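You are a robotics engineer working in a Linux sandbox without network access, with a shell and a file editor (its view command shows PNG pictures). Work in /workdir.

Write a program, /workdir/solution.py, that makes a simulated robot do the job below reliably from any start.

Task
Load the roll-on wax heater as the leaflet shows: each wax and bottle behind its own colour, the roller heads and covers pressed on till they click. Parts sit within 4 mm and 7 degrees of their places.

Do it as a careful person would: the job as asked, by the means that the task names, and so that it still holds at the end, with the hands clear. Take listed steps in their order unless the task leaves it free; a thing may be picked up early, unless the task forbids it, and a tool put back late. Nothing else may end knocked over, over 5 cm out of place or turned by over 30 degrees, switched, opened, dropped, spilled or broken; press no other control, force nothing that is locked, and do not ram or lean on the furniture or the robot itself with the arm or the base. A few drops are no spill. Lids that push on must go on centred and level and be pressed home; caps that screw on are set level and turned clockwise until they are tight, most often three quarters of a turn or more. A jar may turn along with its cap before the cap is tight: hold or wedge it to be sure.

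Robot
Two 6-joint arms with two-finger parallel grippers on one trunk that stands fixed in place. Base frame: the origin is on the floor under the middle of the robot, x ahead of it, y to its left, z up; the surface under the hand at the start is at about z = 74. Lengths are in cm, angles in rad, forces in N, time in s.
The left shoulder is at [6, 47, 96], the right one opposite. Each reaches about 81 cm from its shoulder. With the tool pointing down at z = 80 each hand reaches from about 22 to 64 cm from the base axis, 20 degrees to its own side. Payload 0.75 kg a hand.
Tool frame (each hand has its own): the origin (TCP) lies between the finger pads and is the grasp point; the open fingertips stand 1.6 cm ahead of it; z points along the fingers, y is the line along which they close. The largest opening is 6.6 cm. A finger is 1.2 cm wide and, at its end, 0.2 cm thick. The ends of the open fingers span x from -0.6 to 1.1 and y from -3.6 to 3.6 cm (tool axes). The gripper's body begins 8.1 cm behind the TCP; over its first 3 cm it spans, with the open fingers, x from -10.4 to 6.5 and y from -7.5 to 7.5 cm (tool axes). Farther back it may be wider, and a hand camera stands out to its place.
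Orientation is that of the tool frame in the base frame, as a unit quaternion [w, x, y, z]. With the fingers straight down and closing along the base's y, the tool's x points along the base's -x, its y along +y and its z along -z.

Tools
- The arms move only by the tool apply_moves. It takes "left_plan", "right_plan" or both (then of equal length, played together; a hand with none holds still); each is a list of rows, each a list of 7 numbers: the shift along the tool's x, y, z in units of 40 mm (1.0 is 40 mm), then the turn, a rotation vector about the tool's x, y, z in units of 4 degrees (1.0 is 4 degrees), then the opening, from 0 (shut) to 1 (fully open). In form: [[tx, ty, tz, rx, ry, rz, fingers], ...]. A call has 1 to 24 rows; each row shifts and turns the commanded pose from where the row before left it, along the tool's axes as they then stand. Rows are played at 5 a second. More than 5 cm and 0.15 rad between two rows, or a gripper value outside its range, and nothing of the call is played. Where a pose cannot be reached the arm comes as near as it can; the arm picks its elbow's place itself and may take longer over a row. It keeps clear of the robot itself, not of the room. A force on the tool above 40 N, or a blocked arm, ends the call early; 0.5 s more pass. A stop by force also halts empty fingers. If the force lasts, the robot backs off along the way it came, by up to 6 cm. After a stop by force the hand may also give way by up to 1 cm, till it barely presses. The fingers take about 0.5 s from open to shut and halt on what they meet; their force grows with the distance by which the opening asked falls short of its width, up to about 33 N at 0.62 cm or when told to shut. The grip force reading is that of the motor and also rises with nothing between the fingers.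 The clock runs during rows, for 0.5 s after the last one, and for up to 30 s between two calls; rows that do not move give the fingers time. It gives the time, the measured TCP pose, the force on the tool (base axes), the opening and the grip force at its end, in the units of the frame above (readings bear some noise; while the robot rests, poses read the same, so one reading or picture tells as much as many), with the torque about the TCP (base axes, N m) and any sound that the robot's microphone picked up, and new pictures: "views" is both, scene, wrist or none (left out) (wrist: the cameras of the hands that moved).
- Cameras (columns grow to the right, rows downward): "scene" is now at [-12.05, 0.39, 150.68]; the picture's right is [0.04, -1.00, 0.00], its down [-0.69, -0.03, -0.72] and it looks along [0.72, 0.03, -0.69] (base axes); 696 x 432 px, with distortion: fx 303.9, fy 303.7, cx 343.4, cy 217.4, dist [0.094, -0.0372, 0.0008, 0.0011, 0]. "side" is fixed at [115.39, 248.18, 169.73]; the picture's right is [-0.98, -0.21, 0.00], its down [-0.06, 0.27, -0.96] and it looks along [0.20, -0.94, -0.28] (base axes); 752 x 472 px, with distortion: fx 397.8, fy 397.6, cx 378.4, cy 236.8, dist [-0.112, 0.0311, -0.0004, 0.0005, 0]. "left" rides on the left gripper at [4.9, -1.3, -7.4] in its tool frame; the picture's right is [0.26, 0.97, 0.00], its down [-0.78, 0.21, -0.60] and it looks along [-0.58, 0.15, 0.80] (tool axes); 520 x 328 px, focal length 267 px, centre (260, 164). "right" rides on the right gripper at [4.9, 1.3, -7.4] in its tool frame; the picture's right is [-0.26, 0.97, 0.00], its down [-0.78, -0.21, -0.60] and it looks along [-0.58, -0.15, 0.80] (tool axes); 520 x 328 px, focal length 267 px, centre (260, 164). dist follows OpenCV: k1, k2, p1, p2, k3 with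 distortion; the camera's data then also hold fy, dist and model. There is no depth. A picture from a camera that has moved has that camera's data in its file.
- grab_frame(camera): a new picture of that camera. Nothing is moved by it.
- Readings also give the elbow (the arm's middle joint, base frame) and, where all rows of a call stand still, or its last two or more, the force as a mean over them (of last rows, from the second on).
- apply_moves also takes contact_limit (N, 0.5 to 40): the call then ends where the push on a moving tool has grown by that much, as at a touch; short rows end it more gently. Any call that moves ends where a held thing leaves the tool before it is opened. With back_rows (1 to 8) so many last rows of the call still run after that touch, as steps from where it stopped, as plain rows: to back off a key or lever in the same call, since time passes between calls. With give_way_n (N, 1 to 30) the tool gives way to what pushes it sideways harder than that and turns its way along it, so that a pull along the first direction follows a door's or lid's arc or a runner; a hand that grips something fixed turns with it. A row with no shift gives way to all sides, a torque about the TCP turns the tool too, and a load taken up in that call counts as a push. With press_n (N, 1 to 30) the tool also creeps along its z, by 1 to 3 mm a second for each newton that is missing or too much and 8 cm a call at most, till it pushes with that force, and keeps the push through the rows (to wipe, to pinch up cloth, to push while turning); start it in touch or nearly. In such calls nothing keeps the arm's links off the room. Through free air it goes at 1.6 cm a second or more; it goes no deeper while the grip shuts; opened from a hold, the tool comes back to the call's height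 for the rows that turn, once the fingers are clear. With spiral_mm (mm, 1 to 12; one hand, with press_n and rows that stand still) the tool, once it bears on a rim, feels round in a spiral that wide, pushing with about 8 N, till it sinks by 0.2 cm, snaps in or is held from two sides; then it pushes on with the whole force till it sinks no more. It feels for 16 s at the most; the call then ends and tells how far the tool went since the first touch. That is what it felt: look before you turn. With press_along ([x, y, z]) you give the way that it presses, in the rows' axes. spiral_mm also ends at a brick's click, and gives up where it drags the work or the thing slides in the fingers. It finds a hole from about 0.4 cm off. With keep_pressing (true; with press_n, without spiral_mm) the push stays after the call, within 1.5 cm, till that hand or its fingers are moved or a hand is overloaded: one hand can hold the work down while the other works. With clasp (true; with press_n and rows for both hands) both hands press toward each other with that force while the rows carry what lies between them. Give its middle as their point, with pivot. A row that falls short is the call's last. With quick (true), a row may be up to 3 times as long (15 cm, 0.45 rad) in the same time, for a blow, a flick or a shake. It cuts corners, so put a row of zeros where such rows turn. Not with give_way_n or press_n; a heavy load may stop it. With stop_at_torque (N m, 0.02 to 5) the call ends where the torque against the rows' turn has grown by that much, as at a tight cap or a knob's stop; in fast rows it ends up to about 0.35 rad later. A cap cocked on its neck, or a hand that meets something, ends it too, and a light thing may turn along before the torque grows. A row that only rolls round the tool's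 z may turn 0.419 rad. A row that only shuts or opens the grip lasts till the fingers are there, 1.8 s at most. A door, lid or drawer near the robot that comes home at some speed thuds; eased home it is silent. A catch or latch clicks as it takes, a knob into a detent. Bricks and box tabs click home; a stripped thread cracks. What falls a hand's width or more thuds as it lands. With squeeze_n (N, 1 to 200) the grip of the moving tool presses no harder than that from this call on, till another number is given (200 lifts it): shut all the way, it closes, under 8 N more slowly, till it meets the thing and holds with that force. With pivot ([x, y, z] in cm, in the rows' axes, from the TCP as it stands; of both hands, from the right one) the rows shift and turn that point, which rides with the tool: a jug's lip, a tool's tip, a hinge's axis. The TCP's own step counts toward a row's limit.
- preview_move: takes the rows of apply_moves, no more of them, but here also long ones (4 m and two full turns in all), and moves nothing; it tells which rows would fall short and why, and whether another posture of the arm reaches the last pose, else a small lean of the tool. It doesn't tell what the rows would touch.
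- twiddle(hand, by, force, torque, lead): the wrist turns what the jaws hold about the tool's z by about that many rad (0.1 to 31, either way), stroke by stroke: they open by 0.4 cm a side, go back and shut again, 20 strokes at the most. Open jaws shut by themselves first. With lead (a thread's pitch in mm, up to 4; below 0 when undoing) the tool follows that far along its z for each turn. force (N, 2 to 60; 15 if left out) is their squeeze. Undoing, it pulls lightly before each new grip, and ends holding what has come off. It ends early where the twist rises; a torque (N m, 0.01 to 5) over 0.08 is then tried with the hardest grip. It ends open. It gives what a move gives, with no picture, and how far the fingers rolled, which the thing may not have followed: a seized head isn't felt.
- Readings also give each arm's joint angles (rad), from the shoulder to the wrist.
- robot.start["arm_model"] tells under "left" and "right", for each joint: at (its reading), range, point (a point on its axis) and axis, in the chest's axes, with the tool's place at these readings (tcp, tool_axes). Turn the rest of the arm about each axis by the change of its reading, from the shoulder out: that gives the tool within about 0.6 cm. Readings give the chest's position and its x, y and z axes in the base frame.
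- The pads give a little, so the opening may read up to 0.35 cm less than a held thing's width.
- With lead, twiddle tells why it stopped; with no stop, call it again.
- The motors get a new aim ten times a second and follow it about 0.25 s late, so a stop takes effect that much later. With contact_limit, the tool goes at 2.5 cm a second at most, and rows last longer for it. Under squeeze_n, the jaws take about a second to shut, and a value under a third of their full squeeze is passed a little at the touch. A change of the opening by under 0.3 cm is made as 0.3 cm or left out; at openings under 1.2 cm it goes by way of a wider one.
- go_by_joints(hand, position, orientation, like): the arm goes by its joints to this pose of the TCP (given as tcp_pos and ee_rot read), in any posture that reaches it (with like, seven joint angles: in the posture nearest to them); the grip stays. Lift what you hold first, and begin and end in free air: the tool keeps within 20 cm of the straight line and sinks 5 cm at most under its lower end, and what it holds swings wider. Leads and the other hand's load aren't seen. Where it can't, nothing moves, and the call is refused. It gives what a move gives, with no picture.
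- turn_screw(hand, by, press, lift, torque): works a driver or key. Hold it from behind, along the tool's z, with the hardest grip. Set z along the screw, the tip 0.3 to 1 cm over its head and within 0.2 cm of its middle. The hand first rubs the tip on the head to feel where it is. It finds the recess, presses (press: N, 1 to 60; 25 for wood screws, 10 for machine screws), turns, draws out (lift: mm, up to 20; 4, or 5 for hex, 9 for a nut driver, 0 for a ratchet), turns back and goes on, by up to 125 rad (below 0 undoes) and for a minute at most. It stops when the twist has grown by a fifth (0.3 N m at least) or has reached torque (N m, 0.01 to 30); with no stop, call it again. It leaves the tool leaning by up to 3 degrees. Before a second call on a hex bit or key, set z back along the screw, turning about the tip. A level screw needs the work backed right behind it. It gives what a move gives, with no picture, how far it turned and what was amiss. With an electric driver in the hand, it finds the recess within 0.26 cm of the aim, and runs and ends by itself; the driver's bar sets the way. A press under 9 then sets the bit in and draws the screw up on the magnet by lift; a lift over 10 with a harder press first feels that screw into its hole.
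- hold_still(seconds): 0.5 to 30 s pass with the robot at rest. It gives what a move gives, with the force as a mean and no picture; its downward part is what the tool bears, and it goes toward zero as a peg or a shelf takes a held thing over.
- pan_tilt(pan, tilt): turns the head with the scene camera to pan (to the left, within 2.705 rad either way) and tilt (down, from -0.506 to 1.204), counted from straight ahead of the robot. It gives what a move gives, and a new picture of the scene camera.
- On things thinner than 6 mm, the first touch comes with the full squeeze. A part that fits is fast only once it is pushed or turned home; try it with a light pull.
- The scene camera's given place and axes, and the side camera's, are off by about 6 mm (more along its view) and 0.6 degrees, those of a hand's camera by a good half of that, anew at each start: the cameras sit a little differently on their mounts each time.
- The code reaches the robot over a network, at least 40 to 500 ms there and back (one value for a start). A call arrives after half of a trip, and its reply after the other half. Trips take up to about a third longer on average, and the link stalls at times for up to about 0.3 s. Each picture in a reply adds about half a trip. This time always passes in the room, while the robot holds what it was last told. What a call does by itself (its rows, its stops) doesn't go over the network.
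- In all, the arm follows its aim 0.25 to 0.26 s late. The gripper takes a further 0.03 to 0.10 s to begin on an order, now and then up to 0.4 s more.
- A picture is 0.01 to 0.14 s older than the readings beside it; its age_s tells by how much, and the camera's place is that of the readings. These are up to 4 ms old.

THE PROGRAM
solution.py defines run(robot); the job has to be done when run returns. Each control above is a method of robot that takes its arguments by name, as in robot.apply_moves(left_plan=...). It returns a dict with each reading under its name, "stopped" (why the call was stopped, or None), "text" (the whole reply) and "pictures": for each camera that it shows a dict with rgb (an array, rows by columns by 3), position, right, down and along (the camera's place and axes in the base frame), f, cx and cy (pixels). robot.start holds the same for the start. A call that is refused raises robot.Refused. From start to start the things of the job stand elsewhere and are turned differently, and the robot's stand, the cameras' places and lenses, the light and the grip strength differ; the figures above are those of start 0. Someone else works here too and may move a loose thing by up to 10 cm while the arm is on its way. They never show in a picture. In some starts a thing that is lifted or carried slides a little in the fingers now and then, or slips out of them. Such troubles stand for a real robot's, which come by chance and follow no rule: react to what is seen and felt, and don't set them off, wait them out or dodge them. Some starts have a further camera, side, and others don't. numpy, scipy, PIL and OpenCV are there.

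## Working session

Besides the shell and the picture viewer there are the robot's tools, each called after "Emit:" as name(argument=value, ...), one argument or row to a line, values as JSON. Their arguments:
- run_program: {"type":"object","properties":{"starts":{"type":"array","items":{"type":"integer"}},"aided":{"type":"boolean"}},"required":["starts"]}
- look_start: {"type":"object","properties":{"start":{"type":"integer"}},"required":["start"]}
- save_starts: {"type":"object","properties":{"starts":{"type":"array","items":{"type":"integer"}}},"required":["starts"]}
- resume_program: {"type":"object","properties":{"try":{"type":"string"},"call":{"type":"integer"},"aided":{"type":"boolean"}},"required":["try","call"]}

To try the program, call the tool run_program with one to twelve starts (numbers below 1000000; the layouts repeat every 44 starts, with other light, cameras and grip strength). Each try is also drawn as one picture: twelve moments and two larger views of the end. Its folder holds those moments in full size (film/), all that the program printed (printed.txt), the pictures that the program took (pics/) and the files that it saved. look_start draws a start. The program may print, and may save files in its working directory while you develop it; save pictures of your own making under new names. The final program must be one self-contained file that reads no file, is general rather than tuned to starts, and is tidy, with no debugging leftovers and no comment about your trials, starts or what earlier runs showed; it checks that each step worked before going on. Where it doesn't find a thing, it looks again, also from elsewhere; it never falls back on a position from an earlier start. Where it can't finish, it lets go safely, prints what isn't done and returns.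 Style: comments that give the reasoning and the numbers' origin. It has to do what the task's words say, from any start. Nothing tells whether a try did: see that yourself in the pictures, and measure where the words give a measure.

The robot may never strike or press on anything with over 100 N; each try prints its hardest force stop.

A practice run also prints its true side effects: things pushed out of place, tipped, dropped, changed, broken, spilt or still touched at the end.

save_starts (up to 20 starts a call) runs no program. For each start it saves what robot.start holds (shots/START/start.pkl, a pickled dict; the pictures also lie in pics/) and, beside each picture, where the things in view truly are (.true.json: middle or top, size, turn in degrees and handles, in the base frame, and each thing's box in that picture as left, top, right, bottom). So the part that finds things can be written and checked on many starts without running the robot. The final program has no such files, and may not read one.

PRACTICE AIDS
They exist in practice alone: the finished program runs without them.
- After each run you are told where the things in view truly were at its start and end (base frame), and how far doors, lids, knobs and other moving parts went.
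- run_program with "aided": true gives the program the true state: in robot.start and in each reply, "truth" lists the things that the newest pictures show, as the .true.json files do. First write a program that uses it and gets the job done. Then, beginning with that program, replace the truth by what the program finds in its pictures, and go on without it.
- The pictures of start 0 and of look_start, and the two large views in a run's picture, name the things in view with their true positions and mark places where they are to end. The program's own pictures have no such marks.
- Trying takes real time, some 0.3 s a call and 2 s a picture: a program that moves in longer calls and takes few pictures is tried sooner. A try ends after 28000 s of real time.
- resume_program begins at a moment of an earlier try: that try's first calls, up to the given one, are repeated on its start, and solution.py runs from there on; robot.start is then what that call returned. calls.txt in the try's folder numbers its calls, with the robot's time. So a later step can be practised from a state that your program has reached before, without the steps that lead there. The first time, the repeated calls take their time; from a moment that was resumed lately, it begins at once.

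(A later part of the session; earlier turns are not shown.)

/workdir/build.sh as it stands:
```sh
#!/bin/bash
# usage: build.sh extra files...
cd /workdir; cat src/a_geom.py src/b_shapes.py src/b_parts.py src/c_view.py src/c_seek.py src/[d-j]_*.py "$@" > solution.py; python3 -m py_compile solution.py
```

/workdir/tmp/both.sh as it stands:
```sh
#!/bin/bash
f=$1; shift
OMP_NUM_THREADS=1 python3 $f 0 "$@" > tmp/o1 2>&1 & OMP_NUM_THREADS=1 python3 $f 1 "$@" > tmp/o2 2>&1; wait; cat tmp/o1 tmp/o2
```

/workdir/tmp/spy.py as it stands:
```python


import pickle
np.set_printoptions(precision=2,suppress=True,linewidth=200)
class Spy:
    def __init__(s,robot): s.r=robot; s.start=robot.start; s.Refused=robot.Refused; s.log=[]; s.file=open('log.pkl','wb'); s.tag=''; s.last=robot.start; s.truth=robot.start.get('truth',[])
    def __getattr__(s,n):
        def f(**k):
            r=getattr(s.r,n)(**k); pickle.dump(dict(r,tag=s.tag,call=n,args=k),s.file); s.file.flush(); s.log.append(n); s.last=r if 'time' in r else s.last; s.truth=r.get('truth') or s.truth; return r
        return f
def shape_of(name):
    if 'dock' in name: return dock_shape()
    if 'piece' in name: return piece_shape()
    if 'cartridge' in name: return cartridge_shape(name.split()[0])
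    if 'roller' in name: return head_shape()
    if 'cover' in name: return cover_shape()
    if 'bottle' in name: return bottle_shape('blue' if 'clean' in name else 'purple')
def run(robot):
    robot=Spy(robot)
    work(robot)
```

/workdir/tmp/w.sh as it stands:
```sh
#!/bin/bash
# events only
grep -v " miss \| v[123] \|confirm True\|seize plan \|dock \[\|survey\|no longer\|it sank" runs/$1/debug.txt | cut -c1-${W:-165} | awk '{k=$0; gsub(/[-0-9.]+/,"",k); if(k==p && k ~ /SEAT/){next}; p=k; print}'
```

```bash
cd /workdir && sed -n '/SEAT aloe cartridge/,/SEAT honey cartridge/p' runs/033_start2010/debug.txt | cut -c1-230 | head -50; tmp/w.sh 033_start38 | sed -n '/#529/,$p' | cut -c1-200;  sed -n '/^#529 SEAT/,/^#628 SEAT/p' runs/033_start38/debug.txt | cut -c1-220
```

```text
#129 SEAT aloe cartridge t 389.5 cpu 81
  #129 seize plan right [50.04 -37.85 79.72] lean 0 tool tilt 0 w 2.4/4.2 true [50.4, -37.6, 79.7] tilt 0 yaw -102.0
  #130 confirm True r[0.01 0.01 1.72] p[0.38 0.30 0.05] err [0.07 0.02 -0.05] [-0.04 -0.39 -1.34]
  #131 confirm True r[-0.00 0.03 0.13] p[-0.03 0.02 -0.01] err [0.00 0.03 -0.05] [-0.20 -0.41 -1.55]
      #134 r miss r[-0.17 0.59 -0.00] p[-0.06 0.02 -0.33] F [1.50 -0.40 -3.20] w 1.44 
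!!! aloe cartridge: the part has left the fingers (opening 1.4 cm)
  #139-141 inspect [50.36 -37.61 79.55] lean 0 sc 0.84 -> [50.21 -37.59 79.81] lean 0 sup 0.74 true [50.3, -37.7, 79.7] tilt 0 yaw -102.0
  #141 seize plan right [50.21 -37.59 79.81] lean 0 tool tilt 0 w 2.4/4.2 true [50.3, -37.7, 79.7] tilt 0 yaw -102.0
  #142 confirm True r[0.10 0.04 0.07] p[0.06 -0.02 -0.06] err [0.00 0.03 -0.03] [0.06 0.46 -1.56]
  #143 confirm True r[0.03 0.01 0.01] p[0.02 -0.03 -0.01] err [-0.00 0.02 -0.08] [0.05 0.45 -1.83]
      #146 r miss r[0.09 0.64 -0.16] p[-0.27 0.10 -0.20] F [2.30 0.70 -3.30] w 2.33 
      #148 r miss r[0.59 -0.40 0.14] p[0.17 0.26 -0.12] F [-2.90 -2.40 -1.70] w 2.33 
      #149 r miss r[-0.05 -0.45 -0.04] p[-0.13 0.07 -0.08] F [-2.50 -3.30 -2.50] w 2.33 
   #152 v2 mid [7.35 0.63 17.27] foot [7.44 0.63 11.97] yaw 0.3 lean 1.0 sup 0.82/177 true mid [7.29 0.83 17.30] yaw 1 tilt 1 | chg r[-0.94 0.45 0.40] p[-0.02 0.45 -0.30]
      #153 r miss r[-0.02 -0.77 0.10] p[0.19 -0.01 -0.30] F [-0.90 -0.70 -0.60] w 2.33 
      #154 r miss r[-0.00 -0.12 -0.31] p[0.24 0.09 0.09] F [0.60 0.10 -0.10] w 2.33 
      #155 r miss r[-0.08 -0.03 -0.22] p[0.03 -0.03 0.10] F [-0.30 -0.10 -0.20] w 2.33 
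      #156 r miss r[0.16 0.20 -0.06] p[-0.07 -0.01 -0.05] F [-0.10 0.10 1.00] w 2.33 
      #157 r miss r[0.08 -0.04 -0.06] p[-0.07 -0.03 0.04] F [0.30 0.60 0.10] w 2.33 
   #158 v1 mid [8.02 0.64 15.68] foot [8.00 0.63 10.38] yaw -0.1 lean 0.2 sup 0.82/94 true mid [7.89 0.74 15.70] yaw 0 tilt 0 | chg r[0.13 0.22 0.12] p[-0.01 -0.05 -0.04]
      #159 r miss r[-0.09 -0.31 -0.22] p[0.17 -0.14 0.19] F [1.10 0.40 6.40] w 2.33 
      #160 r miss r[0.64 -0.57 -0.06] p[0.21 0.04 0.99] F [-2.10 -2.20 12.90] w 2.33 
      #161 r miss r[0.31 -0.56 -0.06] p[0.17 0.07 0.24] F [0.40 1.20 11.90] w 2.33 
      #162 r miss r[0.15 -0.40 -0.06] p[0.19 0.09 0.45] F [0.20 0.50 13.10] w 2.33 
      #163 r miss r[0.07 -0.48 -0.06] p[0.23 0.09 0.21] F [-0.70 -0.70 13.00] w 2.33 
      #164 r miss r[0.15 -0.56 0.10] p[0.22 0.06 0.31] F [-0.10 0.50 12.70] w 2.33 
      #165 r miss r[0.15 -0.56 0.10] p[0.22 0.05 0.28] F [0.20 0.60 12.80] w 2.33 
      #166 r miss r[0.23 -0.48 0.10] p[0.20 0.02 0.34] F [0.60 1.10 13.50] w 2.33 
      #167 r miss r[-0.01 -0.39 -0.06] p[0.17 -0.06 -0.10] F [0.10 1.50 14.60] w 2.33 
      #168 r miss r[-0.01 -0.39 -0.22] p[0.17 -0.07 -0.11] F [-0.40 0.70 19.20] w 2.33 
      #169 r miss r[-0.09 -0.31 -0.06] p[0.15 -0.09 0.01] F [0.40 -0.70 2.60] w 2.33 
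      #170 r miss r[-0.17 -0.23 -0.06] p[0.11 -0.10 -0.04] F [0.00 -0.20 1.20] w 4.22 
   #174 v2 mid [7.99 0.82 7.18] foot [8.04 0.91 1.88] yaw -0.3 lean 1.1 sup 0.74/64 true mid [7.98 0.94 7.20] yaw 0 tilt 1 | chg r[-0.40 -0.58 -0.24] p[0.03 0.03 -0.02]
#174 SEAT honey cartridge t 505.1 cpu 104
#529 SEAT honey roller head t 1667.6 cpu 467
  #539-541 inspect [60.58 -20.33 75.32] lean 111 sc 0.63 -> [62.98 -18.53 76.38] lean 2 sup 0.71 true [63.0, -18.3, 75.8] tilt 0 yaw -83.0
!!! honey roller head: the roller head does not sit as it should
#628 SEAT honey cover t 1967.4 cpu 558
#529 SEAT honey roller head t 1667.6 cpu 467
  #539-541 inspect [60.58 -20.33 75.32] lean 111 sc 0.63 -> [62.98 -18.53 76.38] lean 2 sup 0.71 true [63.0, -18.3, 75.8] tilt 0 yaw -83.0
  #541 seize plan right [62.98 -18.53 76.38] lean 2 tool tilt 23 w 2.4/4.2 true [63.0, -18.3, 75.8] tilt 0 yaw -83.0
  #542 confirm True r[-0.00 -0.01 -2.54] p[0.06 -0.49 0.00] err [0.00 0.01 -0.03] [4.27 -5.40 -0.61]
  #543 confirm True r[-0.00 0.02 0.15] p[0.53 0.17 0.03] err [-0.00 0.00 -0.21] [1.06 -5.45 -1.95]
  #544 confirm True r[-0.01 -0.00 -0.88] p[-0.34 0.02 0.00] err [0.00 -0.01 -0.03] [1.64 -4.35 -1.52]
      #548 r miss r[-0.34 0.68 -0.04] p[-0.14 -0.08 -0.77] F [2.00 0.50 -3.10] w 2.32 
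      #550 r miss r[-1.22 -0.45 0.17] p[-0.11 -0.09 -0.85] F [-0.90 -0.70 -1.00] w 2.32 
      #551 r miss r[-0.69 -0.81 0.05] p[-0.16 0.06 -0.55] F [-0.30 0.70 1.20] w 2.32 
   #554 v2 mid [-8.20 1.91 16.70] foot [-8.20 1.89 15.30] yaw 2.2 lean 0.8 sup 0.68/54 true mid [-8.27 1.74 16.70] yaw 4 tilt 2 | chg r[0.46 1.75 2.18] p[1.22 0.35 -0.83]
      #555 r miss r[-0.72 -1.22 -0.19] p[0.13 -0.10 -0.47] F [-0.30 0.30 1.70] w 2.32 
      #556 r miss r[-0.64 -0.22 0.34] p[-0.20 -0.04 -0.46] F [-1.90 -5.10 -0.50] w 2.32 
      #557 r miss r[-0.22 -0.10 -0.04] p[-0.04 0.02 0.07] F [0.00 0.30 0.30] w 2.32 
      #558 r miss r[-0.14 -0.18 -0.05] p[-0.01 -0.07 -0.14] F [-1.70 -2.30 0.50] w 2.32 
      #559 r miss r[0.26 -0.13 0.14] p[-0.01 0.10 0.12] F [0.30 -0.90 1.00] w 2.32 
   #560 v1 mid [-8.02 0.63 14.76] foot [-8.03 0.65 13.36] yaw 0.4 lean 0.8 sup 0.69/29 true mid [-8.09 0.44 14.80] yaw 3 tilt 4 | chg r[0.08 -0.24 0.21] p[-0.07 0.08 0.04]
      #561 r miss r[0.22 -0.03 0.02] p[0.23 -0.03 0.29] F [-1.10 -0.50 3.20] w 2.32 
      #562 r miss r[0.48 -0.09 -0.22] p[0.19 0.10 0.30] F [1.40 2.90 13.60] w 2.32 
      #563 r miss r[0.38 -0.18 -0.15] p[0.19 0.08 0.25] F [-0.40 3.50 16.90] w 2.32 
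      #564 r miss r[0.22 -0.19 0.01] p[0.16 0.05 0.15] F [-2.70 -1.80 19.20] w 2.32 
      #565 r miss r[-0.02 -0.25 -0.17] p[0.13 0.01 0.10] F [-1.60 -0.10 23.40] w 2.32 
      #566 r miss r[-0.03 -0.43 -0.03] p[0.16 -0.02 -0.02] F [-0.10 3.20 28.80] w 2.32 
      #567 r miss r[-0.18 -0.08 -0.24] p[0.18 0.00 0.07] F [-2.20 -4.50 4.20] w 2.32 
      #568 r miss r[-0.66 0.26 -0.21] p[0.28 -0.22 -0.42] F [0.30 0.60 1.80] w 4.2 
   #572 v2 mid [-7.87 0.62 13.38] foot [-7.90 0.69 11.99] yaw 0.6 lean 3.1 sup 0.77/65 true mid [-7.89 0.64 13.40] yaw 2 tilt 9 | chg r[1.57 -2.55 0.71] p[-0.26 0.03 0.25]
   #582 v2 mid [-7.87 0.79 13.39] foot [-7.92 0.85 12.00] yaw 1.1 lean 3.0 sup 0.82/66 true mid [-7.89 0.74 13.50] yaw 2 tilt 3 | chg r[0.44 0.45 0.60] p[0.16 0.02 0.33]
   #592 v2 mid [-7.88 0.91 13.31] foot [-7.90 0.92 11.92] yaw 1.5 lean 1.0 sup 0.80/65 true mid [-7.89 0.84 13.40] yaw 1 tilt 2 | chg r[-1.09 1.74 0.36] p[0.07 -0.02 0.24]
   #602 v2 mid [-7.88 0.90 13.31] foot [-7.90 0.88 11.91] yaw 1.2 lean 1.0 sup 0.81/65 true mid [-7.89 0.84 13.40] yaw 1 tilt 3 | chg r[-0.24 1.38 -0.21] p[-0.04 0.00 0.23]
!!! honey roller head: the roller head does not sit as it should
  #602 seize plan left [28.63 8.60 87.31] lean 1 tool tilt 1 w 2.4/4.2 true [28.0, 8.1, 87.4] tilt 3 yaw -88.0
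  #604 confirm True r[-0.00 0.01 -0.15] p[0.04 0.01 0.01] err [-0.00 -0.01 -0.04] [-0.72 -2.91 -1.32]
  #605 confirm True r[0.01 -0.00 -0.03] p[-0.03 -0.31 0.02] err [0.00 0.00 -0.10] [-0.53 -4.15 -1.29]
      #608 l miss r[0.89 0.41 0.33] p[-0.05 0.09 -0.59] F [-0.80 0.50 -3.80] w 2.32 
      #609 l miss r[0.81 0.44 0.23] p[-0.08 -0.09 -0.55] F [3.00 -4.60 -1.60] w 2.32 
   #613 v2 mid [-8.16 0.79 17.66] foot [-8.17 0.73 16.26] yaw -0.3 lean 2.5 sup 0.80/42 true mid [-8.19 0.64 17.70] yaw 0 tilt 2 | chg r[-0.74 2.20 -0.41] p[0.04 0.35 0.12]
      #614 l miss r[-0.01 0.05 0.52] p[-0.06 0.02 -0.13] F [0.60 -0.90 0.30] w 2.32 
      #615 l miss r[0.40 -0.00 -0.20] p[-0.04 -0.05 -0.18] F [-0.70 2.00 -0.40] w 2.32 
      #616 l miss r[0.16 -0.09 -0.05] p[-0.05 -0.04 0.07] F [0.00 0.60 1.20] w 2.32 
      #617 l miss r[-0.09 -0.01 -0.05] p[0.00 -0.08 0.04] F [0.50 0.20 -0.40] w 2.32 
      #618 l miss r[-0.25 -0.01 -0.05] p[0.01 -0.09 -0.04] F [0.00 1.60 -0.40] w 2.32 
   #619 v1 mid [-7.85 0.68 14.44] foot [-7.84 0.69 13.04] yaw -0.4 lean 0.6 sup 0.79/22 true mid [-7.89 0.54 14.50] yaw 0 tilt 0 | chg r[0.02 -0.17 0.03] p[-0.05 0.00 -0.10]
      #620 l miss r[0.12 -0.12 -0.25] p[-0.04 -0.01 0.15] F [0.70 -0.60 1.40] w 2.32 
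      #621 l miss r[0.13 -0.28 -0.18] p[0.12 0.15 0.24] F [0.00 2.80 13.40] w 2.32 
      #622 l miss r[0.12 -0.12 -0.09] p[0.08 0.16 -0.01] F [-0.80 1.40 14.90] w 2.32 {'heard': 'snap'}
      #623 l miss r[0.12 -0.12 -0.09] p[0.07 0.15 0.00] F [-0.50 1.90 6.80] w 2.32 
      #624 l miss r[0.29 0.05 -0.33] p[-0.03 0.17 -0.23] F [0.10 -0.10 0.30] w 4.2 
   #628 v2 mid [-8.03 0.86 13.07] foot [-8.03 0.87 11.67] yaw -0.3 lean 0.4 sup 0.80/55 true mid [-8.09 0.84 13.10] yaw 0 tilt 1 | chg r[0.32 0.21 0.09] p[0.05 -0.03 -0.01]
#628 SEAT honey cover t 1967.4 cpu 558
```

```bash
cd /workdir && timeout 570 tmp/both.sh tmp/dry.py 20 | cut -c1-200 | tail -30; echo 'NSEATS=14; STOP=False' > tmp/x5.py; ./build.sh tmp/spy.py tmp/dbg.py tmp/x5.py
```

```text
0 n14 l0 l0 l-18 r0 r18 r0 r0 r0 r10 l-25 l0 l0 l-10 r10 | calls 365 rows 2971 28s
2 n14 l0 l0 l-10 r0 r25 r0 r0 r0 r-18 l-18 l0 l0 l-10 r10 | calls 384 rows 3192 32s
4 n14 l0 l0 l-10 r0 r18 r0 r0 r0 r-18 l-18 l0 l0 l-10 r10 | calls 378 rows 3085 32s
6 n14 l0 l0 l-10 r0 r-18 r0 r0 r0 r-10 l-18 l0 l0 l-10 r10 | calls 365 rows 3035 32s
8 n14 l0 l0 l-10 r0 r18 r0 r0 r0 r10 l-18 l0 l0 l-10 r10 | calls 376 rows 3018 31s
10 n14 l0 l0 l10 r0 r25 r0 r0 r0 r-18 l18 l0 l0 l10 r-10 | calls 383 rows 3137 35s
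12 n14 l0 l0 l-10 r0 r-18 r0 r0 r0 r-10 l-18 l0 l0 l10 r10 | calls 369 rows 3019 33s
14 n14 l0 l0 l-10 r0 r-18 r0 r0 r0 r-18 l-10 l0 l0 l10 r10 | calls 367 rows 2998 33s
16 n14 l0 l0 l-10 r0 r25 r0 r0 r0 r18 l-18 l0 l0 l10 r10 | calls 365 rows 2993 31s
18 n14 l0 l0 l10 r0 r-18 r0 r0 r0 r-10 l18 l0 l0 l10 r-10 | calls 383 rows 3110 33s
1 n14 l0 l0 l-10 r0 r-18 r0 r0 r0 r18 l-18 l0 l0 l10 r-10 | calls 371 rows 3008 31s
3 n14 l0 l0 l10 r0 r25 r0 r0 r0 r18 l-18 l0 l0 l10 r-10 | calls 377 rows 3081 31s
5 n14 l0 l0 l-10 r0 r18 r0 r0 r0 r-18 l-18 l0 l0 l-10 r10 | calls 379 rows 3087 30s
7 n14 l0 l0 l-10 r0 r-18 r0 r0 r0 r-18 l-18 l0 l0 l-10 r10 | calls 367 rows 2943 34s
9 n14 l0 l0 l18 r0 r-18 r0 r0 r0 r-10 l-18 l0 l0 l10 r10 | calls 369 rows 3025 33s
11 n14 l0 l0 l-18 r0 r25 r0 r0 r0 r-18 l-18 l0 l0 l10 r10 | calls 380 rows 3175 39s
13 n14 l0 l0 l-18 r0 r18 r0 r0 r0 r-18 l18 l0 l0 l-10 r10 | calls 379 rows 3074 36s
15 n14 l0 l0 l10 r0 r25 r0 r0 r0 r-18 l-25 l0 l0 l-10 r10 | calls 379 rows 3131 37s
17 n14 l0 l0 l-10 r0 r-25 r0 r0 r0 r25 l-18 l0 l0 l10 r-10 | calls 382 rows 3147 35s
19 n14 l0 l0 l-18 r0 r18 r10 r0 r0 r10 l-25 l0 l0 l-10 r-10 | calls 365 rows 2975 34s
```

Emit:
run_program(
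  starts=[39,83,82,3007,3100,3201,3302,3403],
  aided=true,
)

```text
start 39: the program ran to its end; ended at 1467 s after 511 calls; force stops 0; side effects: none; picture: runs/035_start39/film.png
truly, at the start (base frame, cm): wax heater dock middle [49.9, 4.6, 75.7], turned 104.0 degrees; wax hand piece middle [51.1, 41.7, 78.7], turned -94.0 degrees; honey wax cartridge middle [58.0, -34.0, 79.7], turned -85.0 degrees; wax hand piece middle [58.0, 41.7, 78.7], turned -91.0 degrees; rose wax cartridge middle [64.9, -34.0, 79.7], turned -89.0 degrees; wax hand piece middle [64.9, 41.7, 78.7], turned -88.0 degrees; aloe wax cartridge middle [51.1, -34.0, 79.7], turned -93.0 degrees; wax cleanser bottle middle [44.2, 42.0, 79.2], turned -100.0 degrees; wax oil bottle middle [44.2, -34.3, 79.2], turned -80.0 degrees; roller head middle [44.2, -23.3, 75.8], turned -95.0 degrees; heater cover middle [44.2, 31.0, 77.4], turned -86.0 degrees; roller head middle [51.1, -23.3, 75.8], turned -89.0 degrees; heater cover middle [51.1, 31.0, 77.4], turned -91.0 degrees; roller head middle [58.0, -23.3, 75.8], turned -83.0 degrees; heater cover middle [58.0, 31.0, 77.4], turned -96.0 degrees; heater tray middle [54.5, 36.5, 74.6], turned -90.0 degrees
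truly, at the end (base frame, cm): wax heater dock middle [27.8, 0.6, 75.7], turned -91.0 degrees; wax hand piece middle [28.7, 8.7, 79.6], turned 89.0 degrees; honey wax cartridge middle [28.7, 8.6, 81.2], turned 89.0 degrees; wax hand piece middle [28.6, 0.7, 79.6], turned 88.0 degrees; rose wax cartridge middle [28.6, 0.6, 81.2], turned -92.0 degrees; wax hand piece middle [28.4, -7.3, 79.6], turned -91.0 degrees; aloe wax cartridge middle [28.4, -7.3, 81.2], turned -91.0 degrees; wax cleanser bottle middle [28.8, 15.2, 80.2], turned -5.0 degrees; wax oil bottle middle [28.2, -14.1, 80.2], turned 156.0 degrees; roller head middle [28.4, -7.3, 87.1], turned -91.0 degrees; heater cover middle [28.4, -7.3, 86.2], turned -92.0 degrees; roller head middle [28.6, 0.6, 87.1], turned -92.0 degrees; heater cover middle [28.6, 0.7, 86.2], turned -93.0 degrees; roller head middle [28.7, 8.6, 87.1], turned -90.0 degrees; heater cover middle [28.7, 8.7, 86.2], turned -92.0 degrees; heater tray middle [54.5, 36.5, 74.6], turned -90.0 degrees
truly, parts that move: pink aftercare box left lid wing turns from 90 (shut) to 0 (open) degrees: 0 at the start, 0 to 0 on the way, 0 at the end
aloe hand piece: a part is no longer where it was
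not done: [] rss MB 374

start 83: the program ran to its end; ended at 1416 s after 530 calls; force stops 0; side effects: none; picture: runs/035_start83/film.png
truly, at the start (base frame, cm): wax heater dock middle [49.9, 4.6, 75.7], turned 104.0 degrees; wax hand piece middle [51.1, 41.7, 78.7], turned -94.0 degrees; honey wax cartridge middle [58.0, -34.0, 79.7], turned -85.0 degrees; wax hand piece middle [58.0, 41.7, 78.7], turned -91.0 degrees; rose wax cartridge middle [64.9, -34.0, 79.7], turned -89.0 degrees; wax hand piece middle [64.9, 41.7, 78.7], turned -88.0 degrees; aloe wax cartridge middle [51.1, -34.0, 79.7], turned -93.0 degrees; wax cleanser bottle middle [44.2, 42.0, 79.2], turned -100.0 degrees; wax oil bottle middle [44.2, -34.3, 79.2], turned -80.0 degrees; roller head middle [44.2, -23.3, 75.8], turned -95.0 degrees; heater cover middle [44.2, 31.0, 77.4], turned -86.0 degrees; roller head middle [51.1, -23.3, 75.8], turned -89.0 degrees; heater cover middle [51.1, 31.0, 77.4], turned -91.0 degrees; roller head middle [58.0, -23.3, 75.8], turned -83.0 degrees; heater cover middle [58.0, 31.0, 77.4], turned -96.0 degrees; heater tray middle [54.5, 36.5, 74.6], turned -90.0 degrees
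truly, at the end (base frame, cm): wax heater dock middle [27.9, 0.6, 75.7], turned -90.0 degrees; wax hand piece middle [28.7, 8.6, 79.6], turned 90.0 degrees; honey wax cartridge middle [28.8, 8.5, 81.2], turned -90.0 degrees; wax hand piece middle [28.6, 0.7, 79.6], turned 90.0 degrees; rose wax cartridge middle [28.6, 0.6, 81.2], turned 90.0 degrees; wax hand piece middle [28.6, -7.4, 79.6], turned -90.0 degrees; aloe wax cartridge middle [28.6, -7.5, 81.2], turned -90.0 degrees; wax cleanser bottle middle [28.7, 15.2, 80.2], turned -29.0 degrees; wax oil bottle middle [28.6, -14.0, 80.2], turned 155.0 degrees; roller head middle [28.6, -7.5, 87.1], turned -90.0 degrees; heater cover middle [28.6, -7.4, 86.2], turned -91.0 degrees; roller head middle [28.6, 0.6, 87.1], turned -90.0 degrees; heater cover middle [28.6, 0.7, 86.2], turned -90.0 degrees; roller head middle [28.8, 8.5, 87.1], turned -90.0 degrees; heater cover middle [28.7, 8.6, 86.2], turned -90.0 degrees; heater tray middle [54.5, 36.5, 74.6], turned -90.0 degrees
not done: [] rss MB 411

start 82: the program ran to its end; ended at 2614 s after 826 calls; force stops 0; side effects: none; picture: runs/035_start82/film.png
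truly, at the start (base frame, cm): wax heater dock middle [56.0, 9.9, 75.7], turned -107.0 degrees; wax hand piece middle [53.8, 47.0, 78.7], turned -94.0 degrees; honey wax cartridge middle [63.0, -29.0, 79.7], turned -85.0 degrees; wax hand piece middle [60.7, 47.0, 78.7], turned -91.0 degrees; rose wax cartridge middle [69.9, -29.0, 79.7], turned -89.0 degrees; wax hand piece middle [67.6, 47.0, 78.7], turned -88.0 degrees; aloe wax cartridge middle [56.1, -29.0, 79.7], turned -93.0 degrees; wax cleanser bottle middle [46.9, 47.3, 79.2], turned -100.0 degrees; wax oil bottle middle [49.2, -29.3, 79.2], turned -80.0 degrees; roller head middle [49.2, -18.3, 75.8], turned -95.0 degrees; heater cover middle [46.9, 36.3, 77.4], turned -86.0 degrees; roller head middle [56.1, -18.3, 75.8], turned -89.0 degrees; heater cover middle [53.8, 36.3, 77.4], turned -91.0 degrees; roller head middle [63.0, -18.3, 75.8], turned -83.0 degrees; heater cover middle [60.7, 36.3, 77.4], turned -96.0 degrees; wax tray middle [59.5, -23.5, 74.6], turned -90.0 degrees
truly, at the end (base frame, cm): wax heater dock middle [27.2, -0.4, 75.7], turned -88.0 degrees; wax hand piece middle [27.7, 7.7, 79.6], turned 92.0 degrees; honey wax cartridge middle [27.7, 7.6, 81.2], turned -87.0 degrees; wax hand piece middle [33.8, 11.0, 78.2], turned -89.0 degrees; rose wax cartridge middle [33.8, 11.1, 79.8], turned 91.0 degrees; wax hand piece middle [28.2, -8.4, 79.6], turned 92.0 degrees; aloe wax cartridge middle [28.3, -8.5, 81.2], turned -87.0 degrees; wax cleanser bottle middle [27.6, 14.2, 80.2], turned 164.0 degrees; wax oil bottle middle [28.4, -14.9, 80.2], turned 164.0 degrees; roller head middle [28.3, -8.5, 87.1], turned 94.0 degrees; heater cover middle [28.2, -8.4, 86.2], turned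 92.0 degrees; roller head middle [27.7, 7.6, 87.1], turned -86.0 degrees; heater cover middle [27.7, 7.7, 86.2], turned -88.0 degrees; roller head middle [63.0, -18.3, 75.8], turned -83.0 degrees; heater cover middle [60.7, 36.3, 77.4], turned -96.0 degrees; heater tray middle [57.2, 41.8, 74.6], turned -90.0 degrees
rose hand piece: the right hand has no free way
rose cartridge: the cartridge does not sit as it should
rose cartridge: the held part is not to be seen
rose cartridge: the held part is not to be seen
rose cartridge: no such part is in sight and within reach
aloe roller head: a part is no longer where it was
rose cartridge: no such part is in sight and within reach
not done: ['rose cartridge', 'rose roller head', 'rose cover'] rss MB 872

start 3007: the program ran to its end; ended at 1948 s after 575 calls; force stops 0; side effects: wax cover1 is still touched; picture: runs/035_start3007/film.png
truly, at the start (base frame, cm): wax heater dock middle [51.3, 4.1, 75.7], turned 46.0 degrees; wax hand piece middle [45.9, 41.7, 78.7], turned -90.0 degrees; honey wax cartridge middle [58.0, -34.0, 79.7], turned -85.0 degrees; wax hand piece middle [52.8, 42.1, 78.7], turned -87.0 degrees; rose wax cartridge middle [64.9, -34.0, 79.7], turned -89.0 degrees; wax hand piece middle [59.7, 42.6, 78.7], turned -84.0 degrees; aloe wax cartridge middle [51.1, -34.0, 79.7], turned -93.0 degrees; wax cleanser bottle middle [39.0, 41.6, 79.2], turned -96.0 degrees; wax oil bottle middle [44.2, -34.3, 79.2], turned -80.0 degrees; roller head middle [44.2, -23.3, 75.8], turned -95.0 degrees; heater cover middle [39.7, 30.6, 77.4], turned -82.0 degrees; roller head middle [51.1, -23.3, 75.8], turned -89.0 degrees; heater cover middle [46.6, 31.0, 77.4], turned -87.0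 degrees; roller head middle [58.0, -23.3, 75.8], turned -83.0 degrees; heater cover middle [53.5, 31.5, 77.4], turned -92.0 degrees; heater tray middle [49.7, 36.7, 74.6], turned -86.0 degrees
truly, at the end (base frame, cm): wax heater dock middle [28.0, -0.3, 75.7], turned -90.0 degrees; wax hand piece middle [28.8, 7.7, 79.6], turned -90.0 degrees; honey wax cartridge middle [28.9, 7.8, 81.2], turned 90.0 degrees; wax hand piece middle [28.8, -0.3, 79.6], turned -89.0 degrees; rose wax cartridge middle [28.9, -0.3, 81.2], turned -89.0 degrees; wax hand piece middle [28.9, -8.3, 79.6], turned -90.0 degrees; aloe wax cartridge middle [28.9, -8.3, 81.2], turned -90.0 degrees; wax cleanser bottle middle [39.0, 41.6, 79.2], turned -96.0 degrees; wax oil bottle middle [44.2, -34.3, 79.2], turned -80.0 degrees; roller head middle [28.9, -8.2, 87.2], turned -91.0 degrees; heater cover middle [28.9, -8.3, 86.2], turned -90.0 degrees; roller head middle [28.9, -0.2, 87.2], turned -90.0 degrees; heater cover middle [22.9, 53.0, 96.9], turned 179.0 degrees; roller head middle [28.9, 7.8, 87.1], turned -91.0 degrees; heater cover middle [28.8, -0.3, 86.2], turned -89.0 degrees; heater tray middle [49.6, 36.7, 74.6], turned -86.0 degrees
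rose cover: the left arm: stopped in row 7 (left hand): the held thing left the tool
honey cover: a part is no longer where it was
honey cover: the cover is upside down
honey cover: there is no place to put the part down
honey cover: there is no place to put the part down
honey cover: there is no place to put the part down
honey cover: there is no place to put the part down
honey cover: there is no place to put the part down
letting go with the left hand: there is no place to put the part down
blue bottle: the bottle cannot be brought to its seat in this grip
blue bottle: there is no place to put the part down
blue bottle: there is no place to put the part down
blue bottle: there is no place to put the part down
blue bottle: there is no place to put the part down
blue bottle: there is no place to put the part down
blue bottle: there is no place to put the part down
letting go with the left hand: there is no place to put the part down
purple bottle: the bottle cannot be brought to its seat in this grip
purple bottle: there is no place to put the part down
purple bottle: there is no place to put the part down
purple bottle: there is no place to put the part down
purple bottle: there is no place to put the part down
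purple bottle: the hands do not see the dock
purple bottle: the hands do not see the dock
letting go with the left hand: there is no place to put the part down
honey cover: the cover cannot be brought to its seat in this grip
honey cover: there is no place to put the part down
honey cover: the hands do not see the dock
honey cover: the hands do not see the dock
honey cover: the hands do not see the dock
honey cover: the hands do not see the dock
honey cover: the right hand has no free way
letting go with the left hand: there is no place to put the part down
blue bottle: the bottle cannot be brought to its seat in this grip
blue bottle: there is no place to put the part down
blue bottle: the right hand has no free way
blue bottle: the right hand has no free way
blue bottle: the right hand has no free way
blue bottle: the right hand has no free way
ValueError('Non-positive determinant (left-handed or null coordinate frame) in rotation matrix 0: [[-2.18e+51 -6.99e+50  7.63e+49]\n [-5.20e+51 -1.67e+51  1.82e+50]\n [ 1.89e+46  6.07e+45 -6.62e+44]].')

start 3100: the program ran to its end; ended at 1023 s after 382 calls; force stops 0; side effects: none; picture: runs/035_start3100/film.png
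truly, at the start (base frame, cm): wax heater dock middle [51.5, -7.5, 75.7], turned 160.0 degrees; wax hand piece middle [48.7, 31.7, 78.7], turned -93.0 degrees; honey wax cartridge middle [55.3, -43.6, 79.7], turned -93.0 degrees; wax hand piece middle [55.6, 31.8, 78.7], turned -90.0 degrees; rose wax cartridge middle [62.1, -44.6, 79.7], turned -97.0 degrees; wax hand piece middle [62.5, 31.9, 78.7], turned -87.0 degrees; aloe wax cartridge middle [48.5, -42.7, 79.7], turned -101.0 degrees; wax cleanser bottle middle [41.7, 31.9, 79.2], turned -99.0 degrees; wax oil bottle middle [41.6, -42.1, 79.2], turned -88.0 degrees; roller head middle [43.1, -31.2, 75.8], turned -103.0 degrees; heater cover middle [41.9, 20.9, 77.4], turned -85.0 degrees; roller head middle [49.9, -32.1, 75.8], turned -97.0 degrees; heater cover middle [48.8, 21.0, 77.4], turned -90.0 degrees; roller head middle [56.8, -33.0, 75.8], turned -91.0 degrees; heater cover middle [55.7, 21.1, 77.4], turned -95.0 degrees; heater tray middle [52.1, 26.5, 74.6], turned -89.0 degrees
truly, at the end (base frame, cm): wax heater dock middle [28.1, 0.4, 75.7], turned -93.0 degrees; wax hand piece middle [28.9, 0.3, 79.6], turned -93.0 degrees; honey wax cartridge middle [29.3, 8.5, 81.2], turned 87.0 degrees; wax hand piece middle [29.2, 8.4, 79.6], turned 88.0 degrees; rose wax cartridge middle [28.9, 0.3, 81.2], turned -93.0 degrees; wax hand piece middle [42.0, 2.8, 75.9], turned -100.0 degrees; aloe wax cartridge middle [48.5, -42.7, 79.7], turned -101.0 degrees; wax cleanser bottle middle [29.5, 15.0, 80.2], turned 40.0 degrees; wax oil bottle middle [28.2, -14.3, 80.2], turned -53.0 degrees; roller head middle [29.0, 0.4, 87.1], turned -94.0 degrees; heater cover middle [28.9, 0.3, 86.2], turned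 -93.0 degrees; roller head middle [29.3, 8.5, 87.1], turned 86.0 degrees; heater cover middle [29.2, 8.4, 86.2], turned -92.0 degrees; roller head middle [56.8, -33.0, 75.8], turned -91.0 degrees; heater cover middle [55.7, 21.1, 77.4], turned -95.0 degrees; wax tray middle [52.6, -37.7, 74.6], turned -98.0 degrees
aloe hand piece: the left arm: stopped in row 6 (left hand): the held thing left the tool
aloe hand piece: no such part is in sight and within reach
honey roller head: a part is no longer where it was
aloe hand piece: no such part is in sight and within reach
not done: ['aloe hand piece', 'aloe cartridge', 'aloe roller head', 'aloe cover'] rss MB 405

start 3201: the program ran to its end; ended at 2768 s after 863 calls; force stops 0; side effects: none; picture: runs/035_start3201/film.png
truly, at the start (base frame, cm): wax heater dock middle [54.6, 4.5, 75.7], turned -90.0 degrees; wax hand piece middle [56.7, 42.0, 78.7], turned -94.0 degrees; honey wax cartridge middle [62.1, -33.8, 79.7], turned -71.0 degrees; wax hand piece middle [63.6, 42.0, 78.7], turned -91.0 degrees; rose wax cartridge middle [68.7, -32.1, 79.7], turned -75.0 degrees; wax hand piece middle [70.5, 42.0, 78.7], turned -88.0 degrees; aloe wax cartridge middle [55.4, -35.5, 79.7], turned -79.0 degrees; wax cleanser bottle middle [49.8, 42.3, 79.2], turned -100.0 degrees; wax oil bottle middle [48.8, -37.5, 79.2], turned -66.0 degrees; roller head middle [46.0, -26.8, 75.8], turned -81.0 degrees; heater cover middle [49.8, 31.3, 77.4], turned -86.0 degrees; roller head middle [52.7, -25.1, 75.8], turned -75.0 degrees; heater cover middle [56.7, 31.3, 77.4], turned -91.0 degrees; roller head middle [59.4, -23.4, 75.8], turned -69.0 degrees; heater cover middle [63.6, 31.3, 77.4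], turned -96.0 degrees; wax tray middle [57.3, -29.3, 74.6], turned -76.0 degrees
truly, at the end (base frame, cm): wax heater dock middle [27.6, -0.4, 75.7], turned -89.0 degrees; wax hand piece middle [28.4, 7.5, 79.6], turned -89.0 degrees; honey wax cartridge middle [28.3, 7.5, 81.2], turned -89.0 degrees; wax hand piece middle [39.2, -2.8, 75.9], turned 21.0 degrees; rose wax cartridge middle [38.5, -0.9, 75.9], turned -160.0 degrees; wax hand piece middle [28.5, -8.4, 79.6], turned -89.0 degrees; aloe wax cartridge middle [28.5, -8.4, 81.2], turned -89.0 degrees; wax cleanser bottle middle [28.2, 14.1, 80.2], turned 173.0 degrees; wax oil bottle middle [28.6, -15.0, 80.2], turned -155.0 degrees; roller head middle [28.5, -8.3, 87.2], turned -89.0 degrees; heater cover middle [28.5, -8.4, 86.2], turned -89.0 degrees; roller head middle [28.3, 7.5, 87.2], turned 92.0 degrees; heater cover middle [28.4, 7.5, 86.2], turned -89.0 degrees; roller head middle [59.4, -23.4, 75.8], turned -69.0 degrees; heater cover middle [63.6, 31.3, 77.4], turned -96.0 degrees
aloe hand piece: the held part is not to be seen
aloe hand piece: the part has left the fingers (opening 3.1 cm)
rose cartridge: the cartridge does not sit as it should
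rose cartridge: the held part is not to be seen
rose cartridge: the held part is not to be seen
rose cartridge: no such part is in sight and within reach
rose cartridge: no such part is in sight and within reach
not done: ['rose cartridge', 'rose roller head', 'rose cover'] rss MB 912

start 3302: the program ran to its end; ended at 1350 s after 525 calls; force stops 0; side effects: none; picture: runs/035_start3302/film.png
truly, at the start (base frame, cm): wax heater dock middle [53.3, 3.8, 75.7], turned 167.0 degrees; wax hand piece middle [53.1, 37.2, 78.7], turned -96.0 degrees; honey wax cartridge middle [61.3, -39.0, 79.7], turned -80.0 degrees; wax hand piece middle [60.0, 36.9, 78.7], turned -93.0 degrees; rose wax cartridge middle [68.2, -38.3, 79.7], turned -84.0 degrees; wax hand piece middle [66.9, 36.6, 78.7], turned -90.0 degrees; aloe wax cartridge middle [54.4, -39.6, 79.7], turned -88.0 degrees; wax cleanser bottle middle [46.2, 37.8, 79.2], turned -102.0 degrees; wax oil bottle middle [47.6, -40.6, 79.2], turned -75.0 degrees; roller head middle [46.6, -29.6, 75.8], turned -90.0 degrees; heater cover middle [45.7, 26.8, 77.4], turned -88.0 degrees; roller head middle [53.4, -29.0, 75.8], turned -84.0 degrees; heater cover middle [52.6, 26.5, 77.4], turned -93.0 degrees; roller head middle [60.3, -28.3, 75.8], turned -78.0 degrees; heater cover middle [59.5, 26.2, 77.4], turned -98.0 degrees; wax tray middle [57.3, -33.8, 74.6], turned -85.0 degrees
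truly, at the end (base frame, cm): wax heater dock middle [27.4, 0.1, 75.7], turned -91.0 degrees; wax hand piece middle [28.4, 8.1, 79.6], turned 89.0 degrees; honey wax cartridge middle [28.3, 8.1, 81.2], turned 90.0 degrees; wax hand piece middle [28.2, 0.0, 79.6], turned 89.0 degrees; rose wax cartridge middle [28.1, 0.0, 81.2], turned -90.0 degrees; wax hand piece middle [28.1, -7.8, 79.6], turned -90.0 degrees; aloe wax cartridge middle [28.0, -7.9, 81.2], turned -91.0 degrees; wax cleanser bottle middle [28.5, 14.7, 80.2], turned -33.0 degrees; wax oil bottle middle [28.0, -14.5, 80.2], turned 7.0 degrees; roller head middle [28.0, -7.9, 87.1], turned -91.0 degrees; heater cover middle [28.1, -7.8, 86.2], turned -90.0 degrees; roller head middle [28.1, 0.0, 87.1], turned -91.0 degrees; heater cover middle [28.2, 0.0, 86.2], turned -91.0 degrees; roller head middle [28.3, 8.1, 87.1], turned -90.0 degrees; heater cover middle [28.4, 8.1, 86.2], turned -91.0 degrees
not done: [] rss MB 428

start 3403: the program ran to its end; ended at 1612 s after 582 calls; force stops 0; side effects: none; picture: runs/035_start3403/film.png
truly, at the start (base frame, cm): wax heater dock middle [51.3, 4.2, 75.7], turned 46.0 degrees; wax hand piece middle [45.9, 41.7, 78.7], turned -90.0 degrees; honey wax cartridge middle [58.0, -34.0, 79.7], turned -85.0 degrees; wax hand piece middle [52.8, 42.2, 78.7], turned -87.0 degrees; rose wax cartridge middle [64.9, -34.0, 79.7], turned -89.0 degrees; wax hand piece middle [59.7, 42.6, 78.7], turned -84.0 degrees; aloe wax cartridge middle [51.1, -34.0, 79.7], turned -93.0 degrees; wax cleanser bottle middle [39.0, 41.6, 79.2], turned -96.0 degrees; wax oil bottle middle [44.2, -34.3, 79.2], turned -80.0 degrees; roller head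 middle [44.2, -23.3, 75.8], turned -95.0 degrees; heater cover middle [39.7, 30.6, 77.4], turned -82.0 degrees; roller head middle [51.1, -23.3, 75.8], turned -89.0 degrees; heater cover middle [46.6, 31.0, 77.4], turned -87.0 degrees; roller head middle [58.0, -23.3, 75.8], turned -83.0 degrees; heater cover middle [53.5, 31.5, 77.4], turned -92.0 degrees; heater tray middle [49.6, 36.7, 74.6], turned -86.0 degrees
truly, at the end (base frame, cm): wax heater dock middle [28.8, -0.4, 75.7], turned -90.0 degrees; wax hand piece middle [29.7, 7.6, 79.6], turned 89.0 degrees; honey wax cartridge middle [29.7, 7.6, 81.2], turned 89.0 degrees; wax hand piece middle [29.7, -0.4, 79.6], turned 90.0 degrees; rose wax cartridge middle [29.7, -0.4, 81.2], turned -90.0 degrees; wax hand piece middle [29.6, -8.4, 79.6], turned -90.0 degrees; aloe wax cartridge middle [29.6, -8.3, 81.2], turned -91.0 degrees; wax cleanser bottle middle [29.6, 14.2, 80.2], turned 170.0 degrees; wax oil bottle middle [29.6, -15.0, 80.2], turned 157.0 degrees; roller head middle [29.7, -8.3, 87.1], turned -91.0 degrees; heater cover middle [29.6, -8.4, 86.2], turned 89.0 degrees; roller head middle [29.7, -0.4, 87.1], turned -91.0 degrees; heater cover middle [29.7, -0.4, 86.2], turned -91.0 degrees; roller head middle [29.7, 7.6, 87.2], turned -90.0 degrees; heater cover middle [29.7, 7.6, 86.2], turned -91.0 degrees; heater tray middle [49.6, 36.7, 74.6], turned -86.0 degrees
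not done: [] rss MB 361
```

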